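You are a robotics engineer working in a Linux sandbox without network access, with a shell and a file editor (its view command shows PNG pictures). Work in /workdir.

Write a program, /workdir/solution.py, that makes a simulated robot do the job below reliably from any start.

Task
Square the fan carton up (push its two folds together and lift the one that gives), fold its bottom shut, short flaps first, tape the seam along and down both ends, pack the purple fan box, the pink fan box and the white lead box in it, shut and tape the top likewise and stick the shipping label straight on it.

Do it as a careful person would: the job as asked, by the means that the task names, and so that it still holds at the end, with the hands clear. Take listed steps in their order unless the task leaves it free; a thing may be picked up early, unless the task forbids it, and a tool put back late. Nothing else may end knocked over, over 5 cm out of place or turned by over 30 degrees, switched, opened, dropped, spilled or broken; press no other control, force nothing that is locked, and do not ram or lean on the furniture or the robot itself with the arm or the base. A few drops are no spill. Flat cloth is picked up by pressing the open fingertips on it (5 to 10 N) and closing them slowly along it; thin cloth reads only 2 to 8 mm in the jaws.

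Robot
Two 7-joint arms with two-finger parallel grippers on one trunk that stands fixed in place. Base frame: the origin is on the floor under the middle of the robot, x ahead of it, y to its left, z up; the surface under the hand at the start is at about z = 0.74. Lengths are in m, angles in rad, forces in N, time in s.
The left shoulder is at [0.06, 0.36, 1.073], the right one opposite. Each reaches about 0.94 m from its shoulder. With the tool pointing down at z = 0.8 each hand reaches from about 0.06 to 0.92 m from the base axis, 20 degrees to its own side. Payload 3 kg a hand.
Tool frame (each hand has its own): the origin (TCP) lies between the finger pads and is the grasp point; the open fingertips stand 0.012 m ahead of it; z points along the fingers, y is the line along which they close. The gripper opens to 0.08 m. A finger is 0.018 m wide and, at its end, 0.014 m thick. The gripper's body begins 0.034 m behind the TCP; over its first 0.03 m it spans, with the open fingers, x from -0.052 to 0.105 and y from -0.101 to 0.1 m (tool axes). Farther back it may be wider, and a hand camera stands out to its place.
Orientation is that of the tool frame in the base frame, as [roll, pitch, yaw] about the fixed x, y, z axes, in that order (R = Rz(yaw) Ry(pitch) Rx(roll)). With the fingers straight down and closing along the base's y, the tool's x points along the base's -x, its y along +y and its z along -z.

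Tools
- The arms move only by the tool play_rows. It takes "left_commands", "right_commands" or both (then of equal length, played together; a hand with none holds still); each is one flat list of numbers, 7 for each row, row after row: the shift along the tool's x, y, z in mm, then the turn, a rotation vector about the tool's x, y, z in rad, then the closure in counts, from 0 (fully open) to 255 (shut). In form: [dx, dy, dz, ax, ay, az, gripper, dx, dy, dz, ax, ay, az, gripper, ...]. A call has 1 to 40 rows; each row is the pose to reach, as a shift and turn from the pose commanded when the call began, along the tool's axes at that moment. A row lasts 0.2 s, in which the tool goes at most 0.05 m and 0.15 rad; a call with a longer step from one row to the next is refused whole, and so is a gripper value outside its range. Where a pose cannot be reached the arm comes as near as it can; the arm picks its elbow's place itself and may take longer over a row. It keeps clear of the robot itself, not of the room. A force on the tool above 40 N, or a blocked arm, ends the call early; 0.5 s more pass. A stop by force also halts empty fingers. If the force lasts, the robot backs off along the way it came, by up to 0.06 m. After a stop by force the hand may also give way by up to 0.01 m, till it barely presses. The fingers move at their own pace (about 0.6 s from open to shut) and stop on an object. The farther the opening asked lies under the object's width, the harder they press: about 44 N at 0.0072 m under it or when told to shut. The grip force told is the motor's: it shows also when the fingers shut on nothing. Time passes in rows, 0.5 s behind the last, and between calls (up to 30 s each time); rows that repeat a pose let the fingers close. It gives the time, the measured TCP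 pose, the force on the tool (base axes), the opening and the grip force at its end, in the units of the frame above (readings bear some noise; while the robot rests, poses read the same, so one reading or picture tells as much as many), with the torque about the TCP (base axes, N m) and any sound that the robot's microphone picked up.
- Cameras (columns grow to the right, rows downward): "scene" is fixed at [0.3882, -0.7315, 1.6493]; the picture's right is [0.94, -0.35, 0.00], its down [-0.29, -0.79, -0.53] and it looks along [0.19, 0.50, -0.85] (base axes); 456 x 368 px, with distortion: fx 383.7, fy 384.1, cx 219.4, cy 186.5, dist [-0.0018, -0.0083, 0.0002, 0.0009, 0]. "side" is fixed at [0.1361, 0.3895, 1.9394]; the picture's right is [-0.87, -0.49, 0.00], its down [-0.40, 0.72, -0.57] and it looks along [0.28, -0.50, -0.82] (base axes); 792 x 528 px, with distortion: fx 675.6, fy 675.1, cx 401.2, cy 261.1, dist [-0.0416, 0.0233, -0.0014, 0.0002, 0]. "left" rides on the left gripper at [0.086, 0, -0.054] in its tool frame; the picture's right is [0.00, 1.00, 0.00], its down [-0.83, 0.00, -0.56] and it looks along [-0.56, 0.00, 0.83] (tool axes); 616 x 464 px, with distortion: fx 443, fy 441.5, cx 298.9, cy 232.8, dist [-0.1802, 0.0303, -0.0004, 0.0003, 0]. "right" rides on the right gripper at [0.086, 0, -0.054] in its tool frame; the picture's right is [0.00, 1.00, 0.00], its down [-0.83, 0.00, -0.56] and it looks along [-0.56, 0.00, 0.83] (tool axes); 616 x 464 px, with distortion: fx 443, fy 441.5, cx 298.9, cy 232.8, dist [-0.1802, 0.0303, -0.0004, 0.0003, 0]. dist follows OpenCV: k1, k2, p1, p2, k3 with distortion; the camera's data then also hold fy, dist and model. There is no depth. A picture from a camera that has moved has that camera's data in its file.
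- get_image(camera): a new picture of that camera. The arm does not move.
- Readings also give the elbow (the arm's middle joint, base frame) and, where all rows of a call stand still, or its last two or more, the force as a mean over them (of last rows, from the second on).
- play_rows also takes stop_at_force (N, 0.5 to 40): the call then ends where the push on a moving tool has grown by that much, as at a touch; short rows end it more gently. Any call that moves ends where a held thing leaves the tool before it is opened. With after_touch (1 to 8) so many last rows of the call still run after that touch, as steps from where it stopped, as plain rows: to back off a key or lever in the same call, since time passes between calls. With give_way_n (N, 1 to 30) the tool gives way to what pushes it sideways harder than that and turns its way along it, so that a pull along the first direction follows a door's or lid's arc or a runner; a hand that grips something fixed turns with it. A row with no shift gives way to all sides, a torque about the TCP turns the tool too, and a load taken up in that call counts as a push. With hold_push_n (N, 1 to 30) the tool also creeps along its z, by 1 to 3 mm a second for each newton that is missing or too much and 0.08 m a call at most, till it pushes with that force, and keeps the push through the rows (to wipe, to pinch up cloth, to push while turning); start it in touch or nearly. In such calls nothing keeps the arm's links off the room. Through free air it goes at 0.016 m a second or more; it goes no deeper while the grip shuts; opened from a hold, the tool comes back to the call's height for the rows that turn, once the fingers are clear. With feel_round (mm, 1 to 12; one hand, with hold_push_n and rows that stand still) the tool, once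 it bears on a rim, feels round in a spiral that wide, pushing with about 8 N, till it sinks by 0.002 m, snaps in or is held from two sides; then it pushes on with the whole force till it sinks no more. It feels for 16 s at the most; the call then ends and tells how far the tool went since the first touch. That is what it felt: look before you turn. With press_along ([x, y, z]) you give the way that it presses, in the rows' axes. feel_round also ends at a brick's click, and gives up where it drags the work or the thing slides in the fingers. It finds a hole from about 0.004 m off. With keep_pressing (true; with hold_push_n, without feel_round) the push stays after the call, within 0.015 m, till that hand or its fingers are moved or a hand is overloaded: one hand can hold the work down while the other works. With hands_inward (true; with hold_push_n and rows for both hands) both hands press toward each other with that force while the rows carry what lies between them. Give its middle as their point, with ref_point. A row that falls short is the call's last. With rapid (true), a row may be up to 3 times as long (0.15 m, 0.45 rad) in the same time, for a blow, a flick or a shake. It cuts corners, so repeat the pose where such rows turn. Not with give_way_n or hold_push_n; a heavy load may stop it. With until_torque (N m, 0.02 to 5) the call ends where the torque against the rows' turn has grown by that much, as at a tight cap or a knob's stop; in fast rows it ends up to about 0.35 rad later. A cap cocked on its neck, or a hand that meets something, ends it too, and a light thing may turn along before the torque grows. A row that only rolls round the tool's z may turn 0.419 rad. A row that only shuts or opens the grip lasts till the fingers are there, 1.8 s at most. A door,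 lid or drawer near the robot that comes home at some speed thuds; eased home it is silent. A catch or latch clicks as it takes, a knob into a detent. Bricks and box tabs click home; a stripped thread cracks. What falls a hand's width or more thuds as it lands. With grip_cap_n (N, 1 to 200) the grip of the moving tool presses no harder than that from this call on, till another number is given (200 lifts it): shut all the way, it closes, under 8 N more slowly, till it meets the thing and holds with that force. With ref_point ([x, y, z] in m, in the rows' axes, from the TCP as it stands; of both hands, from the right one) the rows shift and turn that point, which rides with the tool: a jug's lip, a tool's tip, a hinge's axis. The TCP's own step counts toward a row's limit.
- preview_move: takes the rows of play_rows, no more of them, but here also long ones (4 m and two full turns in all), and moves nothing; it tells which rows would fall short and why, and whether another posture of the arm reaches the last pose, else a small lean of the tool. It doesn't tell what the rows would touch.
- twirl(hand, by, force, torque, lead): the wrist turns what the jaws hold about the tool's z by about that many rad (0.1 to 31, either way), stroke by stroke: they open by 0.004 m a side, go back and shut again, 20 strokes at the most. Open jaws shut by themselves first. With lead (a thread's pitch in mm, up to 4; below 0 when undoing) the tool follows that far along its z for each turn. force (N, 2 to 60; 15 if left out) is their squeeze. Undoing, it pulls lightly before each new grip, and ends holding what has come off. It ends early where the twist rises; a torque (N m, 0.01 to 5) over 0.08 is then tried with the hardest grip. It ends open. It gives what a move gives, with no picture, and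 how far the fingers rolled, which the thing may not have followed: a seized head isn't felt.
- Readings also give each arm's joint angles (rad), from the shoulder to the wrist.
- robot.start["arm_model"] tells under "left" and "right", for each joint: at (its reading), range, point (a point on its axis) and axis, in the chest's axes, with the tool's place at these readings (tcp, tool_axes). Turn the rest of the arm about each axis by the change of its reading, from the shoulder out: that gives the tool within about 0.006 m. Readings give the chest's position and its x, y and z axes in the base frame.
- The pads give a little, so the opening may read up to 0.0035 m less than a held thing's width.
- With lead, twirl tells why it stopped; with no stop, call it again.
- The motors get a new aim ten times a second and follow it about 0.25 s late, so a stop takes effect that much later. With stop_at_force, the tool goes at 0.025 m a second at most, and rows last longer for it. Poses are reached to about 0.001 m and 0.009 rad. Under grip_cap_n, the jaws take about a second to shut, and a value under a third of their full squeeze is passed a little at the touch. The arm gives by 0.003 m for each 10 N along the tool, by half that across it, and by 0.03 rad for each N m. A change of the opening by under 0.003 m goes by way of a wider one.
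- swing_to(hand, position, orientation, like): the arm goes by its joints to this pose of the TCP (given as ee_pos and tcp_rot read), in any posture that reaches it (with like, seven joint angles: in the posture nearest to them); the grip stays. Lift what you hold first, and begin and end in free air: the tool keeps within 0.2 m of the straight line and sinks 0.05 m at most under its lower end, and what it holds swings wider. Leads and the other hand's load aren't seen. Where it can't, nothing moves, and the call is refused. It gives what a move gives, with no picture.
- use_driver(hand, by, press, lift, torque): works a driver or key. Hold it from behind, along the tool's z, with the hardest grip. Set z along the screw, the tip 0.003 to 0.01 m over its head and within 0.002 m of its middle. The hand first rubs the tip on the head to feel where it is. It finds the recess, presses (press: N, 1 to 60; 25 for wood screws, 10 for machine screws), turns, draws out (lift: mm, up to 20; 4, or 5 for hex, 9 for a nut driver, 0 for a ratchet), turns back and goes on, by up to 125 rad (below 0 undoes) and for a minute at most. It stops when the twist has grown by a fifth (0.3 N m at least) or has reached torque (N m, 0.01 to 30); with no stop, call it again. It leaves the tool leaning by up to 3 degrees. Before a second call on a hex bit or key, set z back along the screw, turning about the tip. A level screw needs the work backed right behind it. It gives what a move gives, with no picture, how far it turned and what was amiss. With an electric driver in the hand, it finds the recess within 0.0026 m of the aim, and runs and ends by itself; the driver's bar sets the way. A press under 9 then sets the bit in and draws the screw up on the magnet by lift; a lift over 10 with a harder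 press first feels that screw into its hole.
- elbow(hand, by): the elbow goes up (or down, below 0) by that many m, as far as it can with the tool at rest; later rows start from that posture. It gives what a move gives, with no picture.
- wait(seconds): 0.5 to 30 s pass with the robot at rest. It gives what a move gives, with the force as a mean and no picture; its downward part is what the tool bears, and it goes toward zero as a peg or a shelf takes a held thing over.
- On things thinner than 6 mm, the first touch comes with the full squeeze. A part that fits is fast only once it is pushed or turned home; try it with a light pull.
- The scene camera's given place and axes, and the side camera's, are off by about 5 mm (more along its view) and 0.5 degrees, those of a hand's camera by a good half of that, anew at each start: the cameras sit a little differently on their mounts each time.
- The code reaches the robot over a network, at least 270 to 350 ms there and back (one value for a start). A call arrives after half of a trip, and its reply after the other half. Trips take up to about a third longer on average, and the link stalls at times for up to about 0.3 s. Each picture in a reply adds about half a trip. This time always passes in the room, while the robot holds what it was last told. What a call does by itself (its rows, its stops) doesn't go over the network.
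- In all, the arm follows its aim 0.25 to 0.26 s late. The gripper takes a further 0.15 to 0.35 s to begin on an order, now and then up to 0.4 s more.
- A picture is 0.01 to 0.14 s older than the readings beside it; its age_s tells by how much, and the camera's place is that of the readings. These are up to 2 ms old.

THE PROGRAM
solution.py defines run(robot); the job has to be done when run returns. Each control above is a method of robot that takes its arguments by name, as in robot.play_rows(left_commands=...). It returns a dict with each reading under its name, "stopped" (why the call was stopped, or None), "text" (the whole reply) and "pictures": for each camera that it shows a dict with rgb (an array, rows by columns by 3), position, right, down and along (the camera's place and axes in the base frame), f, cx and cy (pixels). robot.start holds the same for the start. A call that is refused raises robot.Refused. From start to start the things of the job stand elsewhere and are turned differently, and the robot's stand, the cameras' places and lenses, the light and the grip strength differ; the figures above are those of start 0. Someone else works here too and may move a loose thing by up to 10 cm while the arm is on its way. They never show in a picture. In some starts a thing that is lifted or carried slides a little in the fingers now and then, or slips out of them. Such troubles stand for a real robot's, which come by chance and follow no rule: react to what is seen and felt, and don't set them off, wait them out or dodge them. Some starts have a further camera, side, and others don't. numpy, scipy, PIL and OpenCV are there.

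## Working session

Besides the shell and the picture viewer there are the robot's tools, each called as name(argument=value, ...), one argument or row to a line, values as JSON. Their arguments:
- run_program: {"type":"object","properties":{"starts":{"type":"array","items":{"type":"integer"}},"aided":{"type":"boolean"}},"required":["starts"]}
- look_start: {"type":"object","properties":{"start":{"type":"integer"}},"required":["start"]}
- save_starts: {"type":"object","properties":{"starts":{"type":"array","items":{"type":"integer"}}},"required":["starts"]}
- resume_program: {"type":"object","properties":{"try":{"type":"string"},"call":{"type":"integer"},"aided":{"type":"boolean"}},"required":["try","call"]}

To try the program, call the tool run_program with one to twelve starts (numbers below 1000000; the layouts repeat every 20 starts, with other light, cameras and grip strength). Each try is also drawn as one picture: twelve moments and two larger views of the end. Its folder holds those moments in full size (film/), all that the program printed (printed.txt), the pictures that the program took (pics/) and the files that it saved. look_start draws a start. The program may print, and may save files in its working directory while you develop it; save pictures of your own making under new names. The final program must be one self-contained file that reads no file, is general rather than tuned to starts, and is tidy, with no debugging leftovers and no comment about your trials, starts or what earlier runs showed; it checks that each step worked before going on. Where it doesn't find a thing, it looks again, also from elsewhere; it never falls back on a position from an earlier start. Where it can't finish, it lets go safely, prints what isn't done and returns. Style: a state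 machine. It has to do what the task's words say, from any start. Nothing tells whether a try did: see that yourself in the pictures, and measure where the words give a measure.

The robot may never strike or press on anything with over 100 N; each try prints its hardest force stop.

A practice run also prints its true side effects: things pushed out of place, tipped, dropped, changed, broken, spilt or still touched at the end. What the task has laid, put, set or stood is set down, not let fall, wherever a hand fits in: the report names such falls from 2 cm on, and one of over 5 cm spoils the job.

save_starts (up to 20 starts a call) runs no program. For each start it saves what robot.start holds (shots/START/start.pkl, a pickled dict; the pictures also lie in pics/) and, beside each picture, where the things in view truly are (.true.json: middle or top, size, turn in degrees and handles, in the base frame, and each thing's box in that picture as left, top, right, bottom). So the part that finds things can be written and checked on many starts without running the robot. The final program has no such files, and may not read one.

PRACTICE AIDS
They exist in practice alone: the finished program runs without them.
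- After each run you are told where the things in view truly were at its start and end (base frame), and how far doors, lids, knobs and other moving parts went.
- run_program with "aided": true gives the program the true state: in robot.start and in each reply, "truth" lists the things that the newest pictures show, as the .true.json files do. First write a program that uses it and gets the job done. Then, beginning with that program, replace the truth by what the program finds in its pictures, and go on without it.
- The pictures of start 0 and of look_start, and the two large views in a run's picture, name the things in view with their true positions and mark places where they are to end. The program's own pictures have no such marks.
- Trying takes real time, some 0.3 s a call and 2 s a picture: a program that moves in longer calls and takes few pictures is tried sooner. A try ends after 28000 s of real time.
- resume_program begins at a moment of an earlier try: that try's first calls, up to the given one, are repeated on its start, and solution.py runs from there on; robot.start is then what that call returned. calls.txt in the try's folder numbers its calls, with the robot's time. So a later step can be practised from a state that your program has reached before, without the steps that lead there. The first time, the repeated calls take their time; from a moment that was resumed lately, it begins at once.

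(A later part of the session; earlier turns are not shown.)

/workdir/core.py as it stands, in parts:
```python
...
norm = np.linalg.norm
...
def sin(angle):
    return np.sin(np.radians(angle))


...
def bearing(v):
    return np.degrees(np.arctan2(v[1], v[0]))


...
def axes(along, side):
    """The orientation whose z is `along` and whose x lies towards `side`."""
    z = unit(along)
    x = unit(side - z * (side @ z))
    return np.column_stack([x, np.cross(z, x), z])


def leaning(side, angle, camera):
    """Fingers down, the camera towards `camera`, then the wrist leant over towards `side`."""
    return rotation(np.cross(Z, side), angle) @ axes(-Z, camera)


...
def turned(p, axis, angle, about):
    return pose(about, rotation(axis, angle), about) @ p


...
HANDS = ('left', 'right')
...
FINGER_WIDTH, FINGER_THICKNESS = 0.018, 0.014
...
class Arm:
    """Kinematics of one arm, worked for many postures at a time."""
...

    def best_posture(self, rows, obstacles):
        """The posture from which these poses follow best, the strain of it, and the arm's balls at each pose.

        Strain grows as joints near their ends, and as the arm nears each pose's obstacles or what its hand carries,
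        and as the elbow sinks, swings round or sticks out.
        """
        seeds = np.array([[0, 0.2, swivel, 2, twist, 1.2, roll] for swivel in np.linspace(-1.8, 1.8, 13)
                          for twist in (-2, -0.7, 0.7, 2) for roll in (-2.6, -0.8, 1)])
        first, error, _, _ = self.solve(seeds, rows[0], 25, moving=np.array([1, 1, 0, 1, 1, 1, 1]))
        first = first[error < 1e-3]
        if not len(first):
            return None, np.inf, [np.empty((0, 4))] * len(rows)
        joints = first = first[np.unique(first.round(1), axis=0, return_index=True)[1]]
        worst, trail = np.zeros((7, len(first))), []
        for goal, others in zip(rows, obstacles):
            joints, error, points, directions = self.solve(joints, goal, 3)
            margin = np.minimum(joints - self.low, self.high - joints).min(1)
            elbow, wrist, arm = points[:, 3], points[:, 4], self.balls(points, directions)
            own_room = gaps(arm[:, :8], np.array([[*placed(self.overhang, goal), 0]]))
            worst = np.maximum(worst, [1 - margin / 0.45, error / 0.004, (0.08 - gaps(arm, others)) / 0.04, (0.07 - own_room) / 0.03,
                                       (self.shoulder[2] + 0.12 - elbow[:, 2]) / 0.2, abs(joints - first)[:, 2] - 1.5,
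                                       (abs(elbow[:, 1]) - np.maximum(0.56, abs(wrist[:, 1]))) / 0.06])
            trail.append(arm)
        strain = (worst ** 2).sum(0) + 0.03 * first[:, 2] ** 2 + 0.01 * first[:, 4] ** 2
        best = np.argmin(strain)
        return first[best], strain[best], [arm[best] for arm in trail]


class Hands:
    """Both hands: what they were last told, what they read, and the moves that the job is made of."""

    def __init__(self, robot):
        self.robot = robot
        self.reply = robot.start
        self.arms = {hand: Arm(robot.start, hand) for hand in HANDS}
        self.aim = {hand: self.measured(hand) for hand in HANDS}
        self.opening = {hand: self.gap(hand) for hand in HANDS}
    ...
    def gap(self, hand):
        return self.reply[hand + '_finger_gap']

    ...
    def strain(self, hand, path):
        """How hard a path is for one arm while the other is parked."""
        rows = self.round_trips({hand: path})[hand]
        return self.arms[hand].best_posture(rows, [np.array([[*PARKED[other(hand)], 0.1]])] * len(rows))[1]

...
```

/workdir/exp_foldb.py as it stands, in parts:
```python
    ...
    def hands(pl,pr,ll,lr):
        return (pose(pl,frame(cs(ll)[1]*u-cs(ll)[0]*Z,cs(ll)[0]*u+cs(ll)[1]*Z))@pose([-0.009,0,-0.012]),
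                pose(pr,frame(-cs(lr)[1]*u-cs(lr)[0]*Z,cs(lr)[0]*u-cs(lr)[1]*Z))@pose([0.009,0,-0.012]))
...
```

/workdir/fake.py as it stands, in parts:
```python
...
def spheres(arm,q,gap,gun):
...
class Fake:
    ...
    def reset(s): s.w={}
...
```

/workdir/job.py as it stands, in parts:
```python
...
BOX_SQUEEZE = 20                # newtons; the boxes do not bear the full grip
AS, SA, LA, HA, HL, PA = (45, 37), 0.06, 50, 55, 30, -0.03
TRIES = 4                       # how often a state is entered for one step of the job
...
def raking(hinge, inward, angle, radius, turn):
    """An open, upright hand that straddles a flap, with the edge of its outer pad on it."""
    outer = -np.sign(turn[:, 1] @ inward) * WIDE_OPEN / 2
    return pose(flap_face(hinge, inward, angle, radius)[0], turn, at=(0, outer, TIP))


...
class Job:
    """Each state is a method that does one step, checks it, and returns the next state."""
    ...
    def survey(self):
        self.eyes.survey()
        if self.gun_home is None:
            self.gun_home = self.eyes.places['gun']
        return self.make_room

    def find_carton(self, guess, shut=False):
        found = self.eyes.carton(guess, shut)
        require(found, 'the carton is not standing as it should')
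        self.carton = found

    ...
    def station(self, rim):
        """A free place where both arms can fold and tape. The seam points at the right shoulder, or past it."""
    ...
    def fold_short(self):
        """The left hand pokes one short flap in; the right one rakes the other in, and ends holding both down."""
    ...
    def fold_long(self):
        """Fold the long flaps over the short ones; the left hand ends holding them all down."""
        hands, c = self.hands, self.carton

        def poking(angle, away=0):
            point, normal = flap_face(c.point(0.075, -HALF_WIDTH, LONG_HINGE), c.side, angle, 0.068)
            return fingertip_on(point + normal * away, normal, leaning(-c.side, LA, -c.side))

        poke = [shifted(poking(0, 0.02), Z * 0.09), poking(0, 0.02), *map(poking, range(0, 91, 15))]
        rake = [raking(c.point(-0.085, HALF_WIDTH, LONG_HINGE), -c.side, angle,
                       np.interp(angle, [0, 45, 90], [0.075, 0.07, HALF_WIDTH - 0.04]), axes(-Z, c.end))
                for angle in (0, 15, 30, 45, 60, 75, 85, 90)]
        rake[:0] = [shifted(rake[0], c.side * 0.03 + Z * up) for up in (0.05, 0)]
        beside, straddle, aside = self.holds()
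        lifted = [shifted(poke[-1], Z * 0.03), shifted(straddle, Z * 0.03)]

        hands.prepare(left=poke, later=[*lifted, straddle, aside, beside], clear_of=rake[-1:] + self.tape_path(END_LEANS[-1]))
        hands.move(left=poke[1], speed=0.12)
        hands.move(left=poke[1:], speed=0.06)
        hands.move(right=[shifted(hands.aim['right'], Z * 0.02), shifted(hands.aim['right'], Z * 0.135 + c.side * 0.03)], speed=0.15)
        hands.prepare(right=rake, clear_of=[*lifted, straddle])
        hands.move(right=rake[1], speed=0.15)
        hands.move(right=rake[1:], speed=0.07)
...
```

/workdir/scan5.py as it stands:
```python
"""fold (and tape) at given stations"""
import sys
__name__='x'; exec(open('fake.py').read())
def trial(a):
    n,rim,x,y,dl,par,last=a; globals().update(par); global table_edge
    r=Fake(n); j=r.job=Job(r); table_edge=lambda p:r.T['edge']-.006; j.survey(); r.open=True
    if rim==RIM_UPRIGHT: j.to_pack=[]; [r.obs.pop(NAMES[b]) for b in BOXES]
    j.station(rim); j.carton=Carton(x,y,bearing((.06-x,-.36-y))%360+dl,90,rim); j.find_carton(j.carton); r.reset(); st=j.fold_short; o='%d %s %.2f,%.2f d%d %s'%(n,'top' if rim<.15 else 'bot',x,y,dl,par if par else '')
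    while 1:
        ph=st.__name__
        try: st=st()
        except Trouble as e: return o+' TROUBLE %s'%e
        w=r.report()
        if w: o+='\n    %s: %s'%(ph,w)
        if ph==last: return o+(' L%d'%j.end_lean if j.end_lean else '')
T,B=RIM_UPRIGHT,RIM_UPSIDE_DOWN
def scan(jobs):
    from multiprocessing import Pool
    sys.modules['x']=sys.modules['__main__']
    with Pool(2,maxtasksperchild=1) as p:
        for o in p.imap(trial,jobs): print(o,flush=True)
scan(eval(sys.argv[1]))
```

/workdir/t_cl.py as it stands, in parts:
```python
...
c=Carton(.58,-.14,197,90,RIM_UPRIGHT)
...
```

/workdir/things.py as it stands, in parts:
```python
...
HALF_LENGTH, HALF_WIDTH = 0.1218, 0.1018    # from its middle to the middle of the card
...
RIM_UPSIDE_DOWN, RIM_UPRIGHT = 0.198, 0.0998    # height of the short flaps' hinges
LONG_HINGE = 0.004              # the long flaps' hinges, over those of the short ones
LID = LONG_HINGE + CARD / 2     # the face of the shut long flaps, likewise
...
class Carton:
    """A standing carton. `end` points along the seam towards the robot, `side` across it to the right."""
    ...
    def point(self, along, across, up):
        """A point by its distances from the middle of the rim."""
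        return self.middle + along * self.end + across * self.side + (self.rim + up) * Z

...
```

```bash
cd /workdir && export OMP_NUM_THREADS=1 OPENBLAS_NUM_THREADS=1 && cat > t_plan.py <<'E'
import sys,inspect
__name__='x'; exec(open('fake.py').read())
src=open('core.py').read(); src=src[src.index('    def best_posture'):src.index('class Hands')]
src=src.replace("        best = np.argmin(strain)\n","""        best = np.argmin(strain)
        if SHOW:
            print('--',self.shoulder[1]>0 and 'L' or 'R',len(rows))
            T=np.array(trail)
            for i in np.argsort(strain)[:SHOW]: print('  %.2f'%strain[i],first[i],worst[:,i],'el',T[len(T)//2,i,8,:3],T[len(T)*2//3,i,8,:3])
""")
import textwrap; exec(textwrap.dedent(src)); Arm.best_posture=best_posture; SHOW=0
n,x,y=eval(sys.argv[1])
r=Fake(n); j=r.job=Job(r); table_edge=lambda p:r.T['edge']-.006; j.survey(); r.open=True
j.to_pack=[]; j.station(RIM_UPRIGHT); j.carton=Carton(x,y,bearing((.06-x,-.36-y))%360+16,90,RIM_UPRIGHT); j.find_carton(j.carton)
SHOW=6; j.fold_short(); j.fold_long()
E
python3 t_plan.py 5,.40,-.13 | head -30 | cut -c1-190
```

```text
-- R 48
  0.28 [-1.45 -0.78  0.9   2.19  0.34  1.5  -0.04] [0.26 0.02 0.43 0.   0.   0.   0.  ] el [-0.07 -0.09  1.21] [ 0.1  -0.09  1.26]
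  0.29 [ 1.03 -0.8  -0.9   2.14 -0.73  1.78  0.99] [0.4  0.32 0.   0.   0.   0.   0.01] el [ 0.12 -0.42  1.39] [ 0.16 -0.25  1.36]
  0.36 [ 0.51 -0.51 -0.6   2.18 -0.47  1.56  0.73] [0.45 0.38 0.   0.   0.   0.   0.  ] el [ 0.09 -0.36  1.4 ] [ 0.18 -0.29  1.37]
  0.38 [-0.24 -0.4  -0.    2.2  -0.22  1.46  0.5 ] [0.46 0.41 0.   0.   0.   0.   0.  ] el [ 0.06 -0.32  1.4 ] [ 0.2  -0.34  1.37]
  0.40 [ 0.12 -0.43 -0.3   2.19 -0.33  1.49  0.6 ] [0.46 0.43 0.   0.   0.   0.   0.  ] el [ 0.08 -0.34  1.4 ] [ 0.19 -0.32  1.37]
  0.71 [-0.6  -0.43  0.3   2.21 -0.11  1.44  0.39] [0.44 0.55 0.   0.   0.   0.45 0.  ] el [ 0.04 -0.28  1.39] [ 0.23 -0.43  1.34]
-- L 48
  0.03 [ 0.61 -0.49 -0.3   2.38  1.09  1.   -0.12] [0.1 0.  0.  0.  0.  0.  0. ] el [0.2  0.23 1.34] [0.2  0.25 1.35]
  0.03 [ 0.23 -0.46 -0.    2.37  1.21  1.15 -0.18] [0.11 0.   0.   0.   0.   0.   0.  ] el [0.23 0.27 1.34] [0.22 0.28 1.35]
  0.03 [-0.15 -0.49  0.3   2.36  1.32  1.29 -0.22] [0.11 0.   0.   0.   0.   0.   0.  ] el [0.25 0.31 1.33] [0.24 0.32 1.34]
  0.06 [-0.56 -0.59  0.6   2.35  1.45  1.5  -0.25] [0.13 0.09 0.   0.   0.   0.   0.  ] el [0.29 0.37 1.3 ] [0.27 0.38 1.32]
  0.08 [ 1.   -0.6  -0.6   2.41  0.89  0.83 -0.01] [0.1  0.03 0.23 0.   0.   0.   0.  ] el [0.15 0.17 1.32] [0.16 0.18 1.33]
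  0.54 [ 1.43 -0.88 -0.9   2.46  0.38  0.61  0.33] [0.41 0.01 0.07 0.   0.29 0.   0.51] el [0.34 0.51 1.14] [0.32 0.53 1.16]
-- R 48
  0.28 [-1.45 -0.78  0.9   2.19  0.34  1.5  -0.04] [0.26 0.02 0.43 0.   0.   0.   0.  ] el [-0.07 -0.09  1.21] [ 0.1  -0.09  1.26]
  0.29 [ 1.03 -0.8  -0.9   2.14 -0.73  1.78  0.99] [0.4  0.32 0.   0.   0.   0.   0.01] el [ 0.12 -0.42  1.39] [ 0.16 -0.25  1.36]
  0.36 [ 0.51 -0.51 -0.6   2.18 -0.47  1.56  0.73] [0.45 0.38 0.   0.   0.   0.   0.  ] el [ 0.09 -0.36  1.4 ] [ 0.18 -0.29  1.37]
  0.38 [-0.24 -0.4  -0.    2.2  -0.22  1.46  0.5 ] [0.46 0.41 0.   0.   0.   0.   0.  ] el [ 0.06 -0.32  1.4 ] [ 0.2  -0.34  1.37]
  0.40 [ 0.12 -0.43 -0.3   2.19 -0.33  1.49  0.6 ] [0.46 0.43 0.   0.   0.   0.   0.  ] el [ 0.08 -0.34  1.4 ] [ 0.19 -0.32  1.37]
  0.71 [-0.6  -0.43  0.3   2.21 -0.11  1.44  0.39] [0.44 0.55 0.   0.   0.   0.45 0.  ] el [ 0.04 -0.28  1.39] [ 0.23 -0.43  1.34]
-- L 49
  7.30 [-0.82 -0.64  0.9   2.34  1.41  0.87 -1.35] [0.46 0.14 2.58 0.   0.6  0.   0.  ] el [-0.18  0.14  1.09] [-0.1   0.12  1.22]
  9.11 [ 0.62 -0.39 -0.3   2.43  0.64  0.32 -0.93] [0.94 0.2  2.55 0.   0.   1.28 0.  ] el [0.01 0.12 1.29] [0.01 0.14 1.31]
  9.34 [ 0.93 -0.45 -0.6   2.46  0.29  0.26 -0.68] [0.9  0.37 2.39 0.   0.   1.64 0.  ] el [-0.01  0.12  1.29] [0.04 0.15 1.33]
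  10.44 [-0.39 -0.44  0.6   2.36  1.18  0.61 -1.27] [0.29 0.93 3.06 0.   0.35 0.02 0.  ] el [-0.16  0.13  1.15] [-0.05  0.13  1.27]
  10.96 [ 1.2  -0.58 -0.9   2.46 -0.27  0.26 -0.27] [0.88 0.82 2.07 0.   0.   2.03 1.04] el [-0.04  0.12  1.27] [0.07 0.17 1.34]
  1743.58 [-0.04 -0.38  0.3   2.38  1.02  0.49 -1.18] [ 1.   41.57  3.64  0.    0.16  1.06  0.  ] el [-0.13  0.12  1.19] [0.13 0.13 1.29]
-- R 34
  2.07 [-0.23 -0.41 -0.    2.23 -0.    1.32 -1.11] [0.   0.01 1.44 0.   0.   0.   0.  ] el [ 0.18 -0.31  1.37] [ 0.14 -0.32  1.39]
```

```bash
cd /workdir && export OMP_NUM_THREADS=1 OPENBLAS_NUM_THREADS=1 && python3 - <<'E'
s=open('core.py').read()
s=s.replace("worst, trail = np.zeros((7, len(first))), []","worst, trail = np.zeros((8, len(first))), []")
s=s.replace("""            worst = np.maximum(worst, [1 - margin""","""            sideways = np.cross(wrist - self.shoulder, Z)
            swung = abs(((elbow - self.shoulder) * sideways).sum(1)) / norm(sideways, axis=1)
            worst = np.maximum(worst, [1 - margin""")
s=s.replace("(self.shoulder[2] + 0.12 - elbow[:, 2]) / 0.2, abs(joints - first)[:, 2] - 1.5,","(self.shoulder[2] + 0.12 - elbow[:, 2]) / 0.2, swung / 0.35, abs(joints - first)[:, 2] - 1.5,")
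open('core.py','w').write(s)
E
python3 t_plan.py 5,.40,-.13 | sed -n '1,3p;22,28p' | cut -c1-190;python3 t_plan.py 3,.46,-.29 | sed -n '1,3p;22,28p' | cut -c1-190
```

```text
-- R 48
  0.41 [-0.24 -0.4  -0.    2.2  -0.22  1.46  0.5 ] [0.46 0.41 0.   0.   0.   0.18 0.   0.  ] el [ 0.06 -0.32  1.4 ] [ 0.2  -0.34  1.37]
  0.42 [ 0.12 -0.43 -0.3   2.19 -0.33  1.49  0.6 ] [0.46 0.43 0.   0.   0.   0.13 0.   0.  ] el [ 0.08 -0.34  1.4 ] [ 0.19 -0.32  1.37]
-- L 49
  3.59 [-0.39 -0.44  0.6   2.36  1.18  0.61 -1.27] [0.29 0.93 1.4  0.   0.35 0.73 0.02 0.  ] el [-0.16  0.13  1.15] [-0.05  0.13  1.27]
  3.71 [-0.82 -0.64  0.9   2.34  1.41  0.87 -1.35] [0.46 0.14 1.55 0.   0.6  0.82 0.   0.  ] el [-0.18  0.14  1.09] [-0.1   0.12  1.22]
  3.83 [ 0.62 -0.39 -0.3   2.43  0.64  0.32 -0.93] [0.94 0.2  0.97 0.   0.   0.55 1.28 0.  ] el [0.01 0.12 1.29] [0.01 0.14 1.31]
  4.11 [ 0.93 -0.45 -0.6   2.46  0.29  0.26 -0.68] [0.9  0.37 0.49 0.   0.   0.48 1.64 0.  ] el [-0.01  0.12  1.29] [0.04 0.15 1.33]
  7.24 [ 1.2  -0.58 -0.9   2.46 -0.27  0.26 -0.27] [0.88 0.82 0.08 0.   0.   0.75 2.03 1.04] el [-0.04  0.12  1.27] [0.07 0.17 1.34]
  1738.53 [-0.04 -0.38  0.3   2.38  1.02  0.49 -1.18] [ 1.   41.57  2.78  0.    0.16  0.66  1.06  0.  ] el [-0.13  0.12  1.19] [0.13 0.13 1.29]
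-- R 49
  0.44 [ 0.59 -0.46 -0.9   2.03 -0.51  1.61  0.93] [0.45 0.25 0.   0.   0.   0.38 0.   0.  ] el [ 0.08 -0.42  1.39] [ 0.18 -0.32  1.38]
  0.44 [ 0.19 -0.32 -0.6   2.05 -0.36  1.54  0.79] [0.48 0.4  0.   0.   0.   0.21 0.   0.  ] el [ 0.07 -0.38  1.4 ] [ 0.18 -0.34  1.38]
-- L 48
  2.16 [-0.46 -0.53  0.6   2.36  1.25  1.04 -1.57] [0.   0.36 1.28 0.   0.25 0.52 0.21 0.  ] el [-0.    0.07  1.2 ] [0.05 0.08 1.24]
  3.83 [-0.98 -0.83  0.9   2.35  1.51  1.42 -1.64] [0.46 0.09 1.62 0.   0.57 0.79 0.   0.  ] el [-0.07  0.06  1.1 ] [-0.03  0.06  1.16]
  28.02 [ 0.98 -0.54 -0.6   2.44  0.54  0.55 -1.16] [1.   5.02 1.16 0.   0.19 0.42 0.53 0.  ] el [0.03 0.07 1.22] [0.06 0.09 1.26]
  2759.90 [ 0.63 -0.45 -0.3   2.42  0.81  0.66 -1.33] [ 1.   52.48  1.96  0.    0.7   0.36  0.53  0.  ] el [0.14 0.09 1.24] [0.25 0.12 1.18]
  2760.12 [-0.08 -0.44  0.3   2.38  1.1   0.88 -1.51] [ 1.   52.48  2.04  0.    0.83  0.36  0.    0.  ] el [0.14 0.09 1.24] [0.25 0.11 1.18]
  2760.16 [ 0.28 -0.42 -0.    2.4   0.97  0.76 -1.43] [ 1.   52.48  2.04  0.    0.83  0.36  0.23  0.  ] el [0.14 0.09 1.24] [0.25 0.11 1.18]
```

```bash
cd /workdir && export OMP_NUM_THREADS=1 OPENBLAS_NUM_THREADS=1 && time timeout 570 python3 scan5.py "[(n,T,x,y,16,dict(LA=la,HL=hl,HA=ha),'end_tape') for n,x,y in((14,.34,-.09),(3,.46,-.29),(5,.40,-.13)) for la,hl,ha in((22,22,52),(30,22,52),(30,30,52),(38,26,52))]" 2>&1 | grep -v "fold_short: AA 0.017" | cut -c1-200
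```

```text
14 top 0.34,-0.09 d16 {'LA': 22, 'HL': 22, 'HA': 52}
    fold_short: lJ 0.072 j4@fol328; AA 0.017 l:h/knob@fol336
    fold_long: AA -0.011 l:h/knob@fol364; HH -0.014 r20/body@fol364
    start_tape: rJ 0.028 j6@sta466 L-66
14 top 0.34,-0.09 d16 {'LA': 30, 'HL': 22, 'HA': 52}
    fold_short: lJ 0.072 j4@fol328; AA 0.017 l:h/knob@fol336
    fold_long: AA -0.003 l:wr/f7@fol365; HH -0.004 r20/body@fol364 L-66
14 top 0.34,-0.09 d16 {'LA': 30, 'HL': 30, 'HA': 52}
    fold_short: lJ 0.072 j4@fol328; AA 0.017 l:h/knob@fol336
    fold_long: AA 0.000 l:h/knob@fol364; HH -0.004 r20/body@fol364 L-66
14 top 0.34,-0.09 d16 {'LA': 38, 'HL': 26, 'HA': 52}
    fold_short: lJ 0.072 j4@fol328; AA 0.017 l:h/knob@fol336
    fold_long: AA 0.008 l:h/knob@fol364; HH 0.007 r20/body@fol364 L-66
3 top 0.46,-0.29 d16 {'LA': 22, 'HL': 22, 'HA': 52}
    fold_short: lC 0.006 label:h53@fol337; AA 0.017 l:h/knob@fol336
    fold_long: AA -0.011 l:h/knob@fol364; HH -0.014 r20/body@fol364 L-66
3 top 0.46,-0.29 d16 {'LA': 30, 'HL': 22, 'HA': 52}
    fold_short: lC 0.006 label:h53@fol337; AA 0.017 l:h/knob@fol336
    fold_long: AA 0.000 l:h/knob@fol364; HH -0.004 r20/body@fol364 L-66
3 top 0.46,-0.29 d16 {'LA': 30, 'HL': 30, 'HA': 52}
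    fold_short: lC 0.006 label:h53@fol337; AA 0.017 l:h/knob@fol336
    fold_long: AA 0.000 l:h/knob@fol364; HH -0.004 r20/body@fol364 L-66
3 top 0.46,-0.29 d16 {'LA': 38, 'HL': 26, 'HA': 52}
    fold_short: lC 0.006 label:h53@fol337; AA 0.017 l:h/knob@fol336
    fold_long: AA -0.002 l:f30/el@fol365; HH 0.007 r20/body@fol364 L-66
5 top 0.40,-0.13 d16 {'LA': 22, 'HL': 22, 'HA': 52}
    fold_long: AA -0.023 l:wr/f0@fol364; HH -0.014 r20/body@fol364 L-66
5 top 0.40,-0.13 d16 {'LA': 30, 'HL': 22, 'HA': 52}
    fold_long: AA -0.051 l:wr/f0@fol366; HH -0.004 r20/body@fol364 L-66
5 top 0.40,-0.13 d16 {'LA': 30, 'HL': 30, 'HA': 52}
    fold_long: AA -0.039 l:wr/f0@fol366; HH -0.004 r20/body@fol364 L-66
5 top 0.40,-0.13 d16 {'LA': 38, 'HL': 26, 'HA': 52}
    fold_long: AA 0.008 l:h/knob@fol364; HH 0.007 r20/body@fol364 L-66
real	0m33.932s
user	1m5.215s
sys	0m0.218s
```

```bash
cd /workdir && export OMP_NUM_THREADS=1 OPENBLAS_NUM_THREADS=1 && sed -i 's/c.point(0.075, -HALF_WIDTH, LONG_HINGE)/c.point(0.088, -HALF_WIDTH, LONG_HINGE)/; s/c.point(-0.085, HALF_WIDTH, LONG_HINGE)/c.point(-0.098, HALF_WIDTH, LONG_HINGE)/' job.py && time timeout 570 python3 scan5.py "[(n,rim,x,y,d,dict(LA=la,HL=hl,HA=ha),'end_tape') for n,rim,x,y,d in((14,T,.34,-.09,16),(3,T,.46,-.29,16),(5,T,.40,-.13,16),(13,B,.53,-.24,4),(14,B,.43,-.18,16),(6,B,.54,-.14,-2)) for la,hl,ha in((32,26,52),(36,26,52),(40,26,52),(36,24,48))]" 2>&1 | grep -v "fold_short: AA 0.017" | cut -c1-200
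```

```text
14 top 0.34,-0.09 d16 {'LA': 32, 'HL': 26, 'HA': 52}
    fold_short: lJ 0.072 j4@fol328; AA 0.017 l:h/knob@fol336
    fold_long: AA 0.016 l:wr/f0@fol365 L-66
14 top 0.34,-0.09 d16 {'LA': 36, 'HL': 26, 'HA': 52}
    fold_short: lJ 0.072 j4@fol328; AA 0.017 l:h/knob@fol336
    fold_long: AA 0.019 r:f0/wr@fol365 L-66
14 top 0.34,-0.09 d16 {'LA': 40, 'HL': 26, 'HA': 52}
    fold_short: lJ 0.072 j4@fol328; AA 0.017 l:h/knob@fol336
    fold_long: AA 0.023 l:wr/f0@fol365 L-66
14 top 0.34,-0.09 d16 {'LA': 36, 'HL': 24, 'HA': 48}
    fold_short: lJ 0.072 j4@fol328; AA 0.017 l:h/knob@fol336
    fold_long: AA 0.014 l:wr/f7@fol365
    start_tape: rJ 0.028 j6@sta466 L-66
3 top 0.46,-0.29 d16 {'LA': 32, 'HL': 26, 'HA': 52}
    fold_short: lC 0.006 label:h53@fol337; AA 0.017 l:h/knob@fol336
    fold_long: AA 0.016 l:f23/el@fol364 L-66
3 top 0.46,-0.29 d16 {'LA': 36, 'HL': 26, 'HA': 52}
    fold_short: lC 0.006 label:h53@fol337; AA 0.017 l:h/knob@fol336
    fold_long: AA 0.012 l:f30/el@fol366 L-66
3 top 0.46,-0.29 d16 {'LA': 40, 'HL': 26, 'HA': 52}
    fold_short: lC 0.006 label:h53@fol337; AA 0.017 l:h/knob@fol336
    fold_long: AA -0.006 l:f30/el@fol365 L-66
3 top 0.46,-0.29 d16 {'LA': 36, 'HL': 24, 'HA': 48}
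    fold_short: lC 0.006 label:h53@fol337; AA 0.017 l:h/knob@fol336
    fold_long: AA 0.009 l:f23/el@fol365 L-66
5 top 0.40,-0.13 d16 {'LA': 32, 'HL': 26, 'HA': 52}
    fold_long: AA -0.039 l:wr/f0@fol366 L-66
5 top 0.40,-0.13 d16 {'LA': 36, 'HL': 26, 'HA': 52}
    fold_long: AA 0.021 l:h/knob@fol364 L-66
5 top 0.40,-0.13 d16 {'LA': 40, 'HL': 26, 'HA': 52}
    fold_long: AA 0.024 l:l7/f14@fol365 L-66
5 top 0.40,-0.13 d16 {'LA': 36, 'HL': 24, 'HA': 48}
    fold_long: AA -0.044 l:wr/f0@fol366 L-66
13 bot 0.53,-0.24 d4 {'LA': 32, 'HL': 26, 'HA': 52}
    fold_long: AA -0.014 l:l7/f14@fol364 L-54
13 bot 0.53,-0.24 d4 {'LA': 36, 'HL': 26, 'HA': 52}
    fold_long: AA -0.009 l:l7/f19@fol365 L-54
13 bot 0.53,-0.24 d4 {'LA': 40, 'HL': 26, 'HA': 52}
    fold_long: AA -0.022 l:l7/f19@fol364 L-54
13 bot 0.53,-0.24 d4 {'LA': 36, 'HL': 24, 'HA': 48}
    fold_long: AA -0.013 l:l7/f19@fol365 L-54
14 bot 0.43,-0.18 d16 {'LA': 32, 'HL': 26, 'HA': 52}
    fold_long: AA -0.028 l:wr/f7@fol365 L-66
14 bot 0.43,-0.18 d16 {'LA': 36, 'HL': 26, 'HA': 52}
    fold_long: AA -0.022 l:wr/f7@fol365 L-66
14 bot 0.43,-0.18 d16 {'LA': 40, 'HL': 26, 'HA': 52}
    fold_long: AA -0.029 l:wr/f7@fol365 L-66
14 bot 0.43,-0.18 d16 {'LA': 36, 'HL': 24, 'HA': 48}
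    fold_long: AA -0.024 l:wr/f7@fol365 L-66
6 bot 0.54,-0.14 d-2 {'LA': 32, 'HL': 26, 'HA': 52}
    fold_long: AA -0.017 l:l7/f7@fol365 L-60
6 bot 0.54,-0.14 d-2 {'LA': 36, 'HL': 26, 'HA': 52}
    fold_long: AA -0.017 l:l7/f7@fol365 L-60
6 bot 0.54,-0.14 d-2 {'LA': 40, 'HL': 26, 'HA': 52}
    fold_long: AA -0.017 l:l7/f7@fol365 L-60
6 bot 0.54,-0.14 d-2 {'LA': 36, 'HL': 24, 'HA': 48}
    fold_long: AA -0.020 l:l7/f7@fol365 L-60
real	1m11.742s
user	2m20.824s
sys	0m0.387s
```

```bash
cd /workdir && export OMP_NUM_THREADS=1 OPENBLAS_NUM_THREADS=1 && python3 - <<'E'
s=open('job.py').read()
s=s.replace("""np.interp(angle, [0, 45, 90], [0.075, 0.07, HALF_WIDTH - 0.04]), axes(-Z, c.end))
                for angle in (0, 15, 30, 45, 60, 75, 85, 90)]
""","""np.interp(angle, [0, 45, 90], [0.075, 0.07, HALF_WIDTH - 0.04]), axes(-Z, c.end))
                for angle in (0, 15, 30, 45, 60, 75, 85, 90)]
        reach = norm((c.middle - hands.arms['right'].shoulder)[:2])
        rake.append(turned(rake[-1], np.cross(c.end, Z), np.interp(reach, [0.52, 0.64], [RL, 0]), c.point(-0.098 - FINGER_WIDTH / 2, 0, LID)))
""")
s=s.replace("AS, SA, LA, HA, HL, PA = (45, 37), 0.06, 50, 55, 30, -0.03","AS, SA, LA, HA, HL, PA, RL = (45, 37), 0.06, 38, 55, 30, -0.03, 20")
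open('job.py','w').write(s)
E
time timeout 570 python3 scan5.py "[(n,rim,x,y,d,dict(LA=la,HL=hl,HA=ha,RL=rl),'fold_long') for n,rim,x,y,d in((14,T,.34,-.09,16),(3,T,.46,-.29,16),(5,T,.40,-.13,16),(13,B,.53,-.24,4),(14,B,.43,-.18,16),(6,B,.54,-.14,-2),(17,B,.645,-.14,-13),(18,B,.575,-.2,-3)) for la,hl,ha,rl in((38,30,55,20),(38,30,55,30),(38,30,62,25))]" 2>&1 | grep -v "fold_short: AA 0.017" | cut -c1-200
```

```text
14 top 0.34,-0.09 d16 {'LA': 38, 'HL': 30, 'HA': 55, 'RL': 20}
    fold_short: lJ 0.072 j4@fol328; AA 0.017 l:h/knob@fol336
14 top 0.34,-0.09 d16 {'LA': 38, 'HL': 30, 'HA': 55, 'RL': 30}
    fold_short: lJ 0.072 j4@fol328; AA 0.017 l:h/knob@fol336
14 top 0.34,-0.09 d16 {'LA': 38, 'HL': 30, 'HA': 62, 'RL': 25}
    fold_short: lJ 0.072 j4@fol328; AA 0.017 l:h/knob@fol336
3 top 0.46,-0.29 d16 {'LA': 38, 'HL': 30, 'HA': 55, 'RL': 20}
    fold_short: lC 0.006 label:h53@fol337; AA 0.017 l:h/knob@fol336
3 top 0.46,-0.29 d16 {'LA': 38, 'HL': 30, 'HA': 55, 'RL': 30}
    fold_short: lC 0.006 label:h53@fol337; AA 0.017 l:h/knob@fol336
3 top 0.46,-0.29 d16 {'LA': 38, 'HL': 30, 'HA': 62, 'RL': 25}
    fold_short: lC 0.006 label:h53@fol337; AA 0.017 l:h/knob@fol336
5 top 0.40,-0.13 d16 {'LA': 38, 'HL': 30, 'HA': 55, 'RL': 20}
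    fold_long: lJ 0.038 j7@fol360; AA -0.025 l:wr/f0@fol364
5 top 0.40,-0.13 d16 {'LA': 38, 'HL': 30, 'HA': 55, 'RL': 30}
    fold_long: lJ 0.038 j7@fol360; AA -0.025 l:wr/f0@fol364
5 top 0.40,-0.13 d16 {'LA': 38, 'HL': 30, 'HA': 62, 'RL': 25}
13 bot 0.53,-0.24 d4 {'LA': 38, 'HL': 30, 'HA': 55, 'RL': 20}
13 bot 0.53,-0.24 d4 {'LA': 38, 'HL': 30, 'HA': 55, 'RL': 30}
13 bot 0.53,-0.24 d4 {'LA': 38, 'HL': 30, 'HA': 62, 'RL': 25}
14 bot 0.43,-0.18 d16 {'LA': 38, 'HL': 30, 'HA': 55, 'RL': 20}
    fold_long: AA 0.010 l:wr/f0@fol364
14 bot 0.43,-0.18 d16 {'LA': 38, 'HL': 30, 'HA': 55, 'RL': 30}
    fold_long: AA 0.010 l:wr/f0@fol364
14 bot 0.43,-0.18 d16 {'LA': 38, 'HL': 30, 'HA': 62, 'RL': 25}
    fold_long: AA 0.008 l:wr/f0@fol364
6 bot 0.54,-0.14 d-2 {'LA': 38, 'HL': 30, 'HA': 55, 'RL': 20}
6 bot 0.54,-0.14 d-2 {'LA': 38, 'HL': 30, 'HA': 55, 'RL': 30}
6 bot 0.54,-0.14 d-2 {'LA': 38, 'HL': 30, 'HA': 62, 'RL': 25}
17 bot 0.65,-0.14 d-13 {'LA': 38, 'HL': 30, 'HA': 55, 'RL': 20}
    fold_long: AA 0.014 l:l7/f7@fol367
17 bot 0.65,-0.14 d-13 {'LA': 38, 'HL': 30, 'HA': 55, 'RL': 30}
    fold_long: AA 0.016 l:l7/f7@fol367
17 bot 0.65,-0.14 d-13 {'LA': 38, 'HL': 30, 'HA': 62, 'RL': 25}
    fold_long: AA 0.015 l:l7/f7@fol367
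18 bot 0.57,-0.20 d-3 {'LA': 38, 'HL': 30, 'HA': 55, 'RL': 20}
18 bot 0.57,-0.20 d-3 {'LA': 38, 'HL': 30, 'HA': 55, 'RL': 30}
18 bot 0.57,-0.20 d-3 {'LA': 38, 'HL': 30, 'HA': 62, 'RL': 25}
real	0m55.739s
user	1m46.347s
sys	0m0.583s
```

```bash
cd /workdir && export OMP_NUM_THREADS=1 OPENBLAS_NUM_THREADS=1 && sed -n 358,368p job.py | cut -c1-100; sed -n '/^def spheres/,/^NM/p' fake.py | head -5; grep -n "AA" fake.py | cut -c1-260;  python3 t_plan.py 5,.40,-.13 | sed -n '22,36p' | cut -c1-190
```

```text
        hands.prepare(left=poke, later=[*lifted, straddle, aside, beside], clear_of=rake[-1:] + self
        hands.move(left=poke[1], speed=0.12)
        hands.move(left=poke[1:], speed=0.06)
        hands.move(right=[shifted(hands.aim['right'], Z * 0.02), shifted(hands.aim['right'], Z * 0.1
        hands.prepare(right=rake, clear_of=[*lifted, straddle])
        hands.move(right=rake[1], speed=0.15)
        hands.move(right=rake[1:], speed=0.07)
        hands.shift(right=-Z * 0.002, speed=0.02)
        hands.move(left=lifted)
        hands.grip(left=WIDE_OPEN)
        hands.move(left=shifted(straddle, -Z * 0.002), speed=0.04, dwell=2)
def spheres(arm,q,gap,gun):
    p,R,P,A=arm.chain(q[None]); p,R,P,A=p[0],R[0],P[0],A[0]
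    f=np.array([[x,s*(gap/2+t),z] for x in(-.009,.009) for s in(-1,1) for t,z in((.014,.012),(.026,-.025))])
    H=np.vstack([HANDP,f]+([(inv(GUN_GRIP)@np.c_[GUNP,np.ones(len(GUNP))].T).T[:,:3]] if gun else []))@R.T+p
    d=A[4]*np.sign(A[4]@(P[3]-P[4]))
68:            P,r,_=S[h]; d=norm(P[:,None]-S[o][0][:nl],axis=2)-r[:,None]-S[o][1][:nl]; i,j=np.unravel_index(d.argmin(),d.shape); s.note('AA',d.min(),'%s:%s/%s'%(h[0],NM[min(i,21)],NM[j])+tag)
96:        for k,lim in(('lE',-.002),('rE',-.002),('lJ',.08),('rJ',.08),('lC',.008),('rC',.008),('AA',.025),('HH',.01)):
-- L 49
  1.65 [ 1.19 -0.65 -0.9   2.45 -0.44  0.52 -0.14] [0.91 0.31 0.65 0.   0.   0.47 0.26 0.  ] el [0.19 0.23 1.34] [0.21 0.24 1.34]
  1.88 [ 0.24 -0.4  -0.    2.45  0.54  0.55 -0.84] [0.45 0.26 0.56 0.   0.   0.49 1.03 0.  ] el [0.02 0.15 1.32] [0.04 0.15 1.32]
  2.81 [-0.43 -0.48  0.6   2.4   0.93  0.73 -1.09] [0.26 0.06 1.48 0.   0.18 0.7  0.   0.  ] el [-0.11  0.12  1.22] [-0.08  0.12  1.25]
  2.83 [-0.08 -0.41  0.3   2.43  0.73  0.62 -0.97] [0.52 0.18 1.21 0.   0.   0.59 0.85 0.  ] el [0.02 0.14 1.31] [-0.01  0.13  1.3 ]
  3.80 [-0.86 -0.7   0.9   2.37  1.2   0.98 -1.24] [0.43 0.01 1.61 0.   0.53 0.85 0.   0.  ] el [-0.17  0.13  1.11] [-0.14  0.11  1.15]
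  4.45 [ 0.87 -0.49 -0.6   2.47  0.01  0.47 -0.46] [0.58 0.06 0.11 0.   0.   0.69 1.77 0.68] el [0.02 0.15 1.32] [0.09 0.17 1.34]
-- R 38
  6.97 [-0.59 -0.43  0.3   2.23  0.13  1.33 -1.22] [0.   0.02 2.63 0.   0.   0.24 0.   0.  ] el [ 0.23 -0.33  1.35] [ 0.18 -0.33  1.37]
  8.17 [ 0.5  -0.51 -0.6   2.22 -0.28  1.36 -0.86] [0.   0.02 2.84 0.   0.   0.3  0.   0.  ] el [ 0.17 -0.25  1.36] [ 0.16 -0.29  1.38]
  8.23 [-0.23 -0.41 -0.    2.23 -0.    1.32 -1.11] [0.   0.01 2.87 0.   0.   0.13 0.   0.  ] el [ 0.21 -0.3   1.36] [ 0.17 -0.31  1.38]
  8.59 [ 0.12 -0.43 -0.3   2.23 -0.13  1.33 -1.  ] [0.   0.01 2.93 0.   0.   0.13 0.   0.  ] el [ 0.19 -0.28  1.36] [ 0.16 -0.3   1.38]
  9.73 [-1.44 -0.77  0.9   2.19  0.58  1.51 -1.62] [0.   0.03 3.03 0.   0.01 0.72 0.   0.  ] el [ 0.01 -0.07  1.21] [ 0.04 -0.07  1.23]
  24.01 [-0.96 -0.51  0.6   2.22  0.28  1.36 -1.36] [0.   4.29 2.33 0.   0.   0.36 0.11 0.  ] el [ 0.11 -0.18  1.34] [ 0.11 -0.22  1.36]
-- R 13
```

```bash
cd /workdir && export OMP_NUM_THREADS=1 OPENBLAS_NUM_THREADS=1 && cat > t_h2.py <<'E'
import sys
__name__='x'; exec(open('fake.py').read())
n,x,y=eval(sys.argv[1])
r=Fake(n); j=r.job=Job(r); table_edge=lambda p:r.T['edge']-.006; j.survey(); r.open=True
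j.to_pack=[]; j.station(RIM_UPRIGHT); j.carton=Carton(x,y,bearing((.06-x,-.36-y))%360+16,90,RIM_UPRIGHT); j.find_carton(j.carton)
j.fold_short()
_p=r.play_rows
def pr(**k):
    r.reset(); o=_p(**k); S={h:spheres(r.arms[h],r.q[h],r.gap[h],0)[0] for h in HANDS}
    print([h for h in HANDS if h+'_commands' in k],'Lwr',S['left'][16],'Lf0',S['left'][15],'Rwr',S['right'][16],'Rf0',S['right'][15],'%.3f %s'%r.w['AA']); return o
r.play_rows=pr; j.fold_long()
E
python3 t_h2.py 5,.40,-.13 | cut -c1-190
```

```text
['left'] Lwr [0.37 0.3  1.35] Lf0 [0.39 0.26 1.42] Rwr [ 0.41 -0.22  1.06] Rf0 [ 0.42 -0.15  1.09] 0.140 l:h/f0@fol358
['left'] Lwr [0.19 0.05 1.17] Lf0 [0.13 0.08 1.12] Rwr [ 0.41 -0.22  1.06] Rf0 [ 0.42 -0.15  1.09] 0.072 l:h/sh@fol358
['left'] Lwr [0.21 0.01 1.11] Lf0 [0.19 0.08 1.06] Rwr [ 0.41 -0.22  1.06] Rf0 [ 0.42 -0.15  1.09] 0.073 l:h/sh@fol359
['left'] Lwr [ 0.29 -0.05  1.05] Lf0 [0.27 0.01 1.  ] Rwr [ 0.41 -0.22  1.06] Rf0 [ 0.42 -0.15  1.09] 0.066 r:h/l7@fol360
['right'] Lwr [ 0.29 -0.05  1.05] Lf0 [0.27 0.01 1.  ] Rwr [ 0.44 -0.24  1.19] Rf0 [ 0.44 -0.17  1.22] 0.063 r:h/wr@fol361
['right'] Lwr [ 0.29 -0.05  1.05] Lf0 [0.27 0.01 1.  ] Rwr [ 0.41 -0.44  1.42] Rf0 [ 0.43 -0.37  1.44] 0.104 r:h/wr@fol362
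['right'] Lwr [ 0.29 -0.05  1.05] Lf0 [0.27 0.01 1.  ] Rwr [ 0.46 -0.16  1.19] Rf0 [ 0.42 -0.09  1.19] 0.100 l:wr/f0@fol362
['right'] Lwr [ 0.29 -0.05  1.05] Lf0 [0.27 0.01 1.  ] Rwr [ 0.47 -0.17  1.14] Rf0 [ 0.42 -0.11  1.14] 0.071 l:wr/f0@fol363
['right'] Lwr [ 0.29 -0.05  1.05] Lf0 [0.27 0.01 1.  ] Rwr [ 0.47 -0.07  1.08] Rf0 [ 0.4  -0.02  1.09] -0.025 l:wr/f0@fol364
['right'] Lwr [ 0.29 -0.05  1.05] Lf0 [0.27 0.01 1.  ] Rwr [ 0.47 -0.07  1.08] Rf0 [ 0.4  -0.02  1.09] 0.025 r:f0/wr@fol365
['left'] Lwr [ 0.29 -0.09  1.08] Lf0 [ 0.23 -0.06  1.05] Rwr [ 0.47 -0.07  1.08] Rf0 [ 0.4  -0.02  1.09] 0.014 l:wr/f7@fol366
['left'] Lwr [ 0.29 -0.09  1.08] Lf0 [ 0.23 -0.06  1.05] Rwr [ 0.47 -0.07  1.08] Rf0 [ 0.4  -0.02  1.09] 0.014 l:wr/f7@fol367
['left'] Lwr [ 0.29 -0.09  1.06] Lf0 [ 0.23 -0.06  1.02] Rwr [ 0.47 -0.07  1.08] Rf0 [ 0.4  -0.02  1.09] 0.017 l:wr/f7@fol368
['right'] Lwr [ 0.29 -0.09  1.06] Lf0 [ 0.23 -0.06  1.02] Rwr [ 0.47 -0.07  1.13] Rf0 [ 0.41 -0.02  1.13] 0.046 r:f0/wr@fol369
['right'] Lwr [ 0.29 -0.09  1.06] Lf0 [ 0.23 -0.06  1.02] Rwr [ 0.55 -0.13  1.18] Rf0 [ 0.49 -0.07  1.18] 0.076 l:wr/f0@fol371
['right'] Lwr [ 0.29 -0.09  1.06] Lf0 [ 0.23 -0.06  1.02] Rwr [ 0.4  -0.43  1.39] Rf0 [ 0.42 -0.36  1.37] 0.075 l:l7/sh@loo25
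['right'] Lwr [ 0.29 -0.09  1.06] Lf0 [ 0.23 -0.06  1.02] Rwr [ 0.3  -0.3   1.41] Rf0 [ 0.28 -0.22  1.42] 0.107 l:l7/sh@loo25
```

```bash
cd /workdir && export OMP_NUM_THREADS=1 OPENBLAS_NUM_THREADS=1 && python3 - <<'E'
s=open('job.py').read()
old=s[s.index("        rake = [raking(c.point(-0.098"):s.index("        rake[:0] = ")]
new='''        lean = np.interp(norm((c.middle - hands.arms['right'].shoulder)[:2]), [0.52, 0.64], [RL, 0])
        hinge = c.point(-0.094, HALF_WIDTH, LONG_HINGE + FINGER_WIDTH / 2 * sin(lean))
        rake = [raking(hinge, -c.side, angle, np.interp(angle, [0, 45, 90], [0.075, 0.07, HALF_WIDTH - 0.04]), leaning(-c.end, lean, c.end))
                for angle in (0, 15, 30, 45, 60, 75, 85, 90)]
'''
s=s.replace(old,new)
s=s.replace("(45, 37), 0.06, 38, 55, 30, -0.03, 20","(45, 37), 0.06, 38, 60, 30, -0.03, 24")
open('job.py','w').write(s)
E
time timeout 570 python3 fake.py 14 3 5 17 1 19 4 13 2>&1 | grep -v "fold_short: AA 0.017" | cut -c1-200
```

```text
14 sta:0.38,-0.25,221 squ:0.43,-0.18,221 L-66 tur:0.41,-0.22,180 squ:0.34,-0.09,239 L-66 t=1018
     square: rJ 0.035 j4@car283
     fold_short: lJ 0.079 j4@fol328; AA 0.017 l:h/knob@fol336
     start_tape: rJ 0.030 j6@sta467
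     label: AA -0.016 l:f23/f14@lab728; HH -0.017 r15/back@lab729
 3 sta:0.46,-0.36,221 squ:0.51,-0.41,189 L-66 tur:0.46,-0.36,180 squ:0.46,-0.29,205 L-66 t=1069
     stand_up: lJ 0.060 j5@pla240
     check_standing: rC -0.005 carton:17@loo25
     square: lE -0.359 [ 0.58 -0.3   1.07]@car291; lJ 0.000 j2@car282; AA 0.025 l:f0/f7@car284
     fold_short: lE -0.548 [ 0.65 -0.36  0.98]@fol337; lJ 0.000 j4@fol328; lC -0.069 table:link13@fol333
     fold_long: lE -0.195 [0.33 0.17 1.24]@fol357; lJ 0.000 j4@fol357
     white: rC 0.003 label:h18@pac652
     fold_short: lC 0.006 label:h53@fol337; AA 0.017 l:h/knob@fol336
     label: AA 0.010 r:sh/f0@lab728
 5 sta:0.43,-0.25,221 squ:0.48,-0.18,219 L-66 tur:0.46,-0.22,180 squ:0.40,-0.13,229 L-66 t=1012
     start_tape: AA 0.024 r:h/l7@sta467
     square: rJ 0.074 j4@car283
     fold_long: lJ 0.050 j7@fol358; AA 0.018 l:wr/f7@fol365
     label: AA -0.004 l:f23/f14@lab728
17 sta:0.63,-0.25,221 squ:0.64,-0.14,188 L-66 tur:0.63,-0.15,180 whi:0.63,-0.21,180 squ:0.64,-0.14,188 L-66 t=1062
     stand_up: lJ 0.056 j4@pla240
     fold_long: AA 0.018 l:l7/f7@fol366
     return_gun: rC 0.006 leaflet:h104@put407
     fold_short: lJ 0.061 j5@fol334
     fold_long: AA 0.025 l:h/knob@fol366
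     return_gun: rC 0.006 leaflet:h104@put407
     label: AA 0.025 l:h/f0@lab728
 1 sta:0.38,-0.17,221 squ:0.43,-0.06,234 L-66 tur:0.41,-0.12,180 squ:0.37,-0.04,242 L-66 t=1063
     start_tape: AA 0.025 r:h/l7@sta467
     turn_over: rC -0.013 leaflet:link15@tur573
     square: rJ 0.035 j4@car283
     fold_short: lJ 0.032 j4@fol328; AA 0.017 l:h/knob@fol336
     start_tape: rC 0.002 leaflet:link15@sta473
     label: AA -0.072 l:f19/f14@lab728; HH -0.027 r15/back@lab729
19 sta:0.38,-0.24,221 squ:0.43,-0.17,223 L-66 tur:0.41,-0.22,180 squ:0.35,-0.08,239 L-66 t=1042
     stand_up: rJ 0.015 j2@pla240
     square: rJ 0.035 j4@car283
     label: AA -0.019 l:h/f0@lab729; HH -0.020 r15/back@lab729
 4 sta:0.43,-0.24,221 squ:0.48,-0.13,214 L-54 tur:0.46,-0.15,180 squ:0.39,-0.04,239 L-66 t=1011
     turn_over: lC 0.002 purple:h54@tur582
     white: lC 0.007 label:h56@pac651
     label: AA -0.028 l:f23/f14@lab728; HH -0.014 r15/back@lab729
13 sta:0.48,-0.32,221 squ:0.53,-0.24,198 L-54 tur:0.46,-0.27,180 squ:0.44,-0.13,226 L-66 t=1017
     check_standing: rC -0.005 carton:44@loo25
     square: rJ 0.065 j4@car283
     fold_long: lJ 0.061 j7@fol358; AA 0.021 l:wr/f7@fol365
real	2m34.978s
user	4m52.867s
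sys	0m0.193s
```

```bash
cd /workdir && ls runs | tail -12; cat runs/047_start57/states.txt | tr '\n' ';'; python3 trace.py 047_start57 2>/dev/null | grep -i "turn_over\|pack" | head -40 | cut -c1-210
```

```text
043_start26
044_start22
044_start26
045_start22
045_start26
045_start30
045_start36
046_start30
047_start41
047_start44
047_start53
047_start57
0 survey;12 make_room;23 stand_up;46 check_standing;52 square;68 fold;96 fetch_gun;106 start_tape;120 run_tape;131 end_tape;156 return_gun;163 check_tape;180 turn_over;191 check_turned;197 pack;211 check_box;217 pack;231 check_box;237 pack;251 check_box;257 pack;271 check_box;
```

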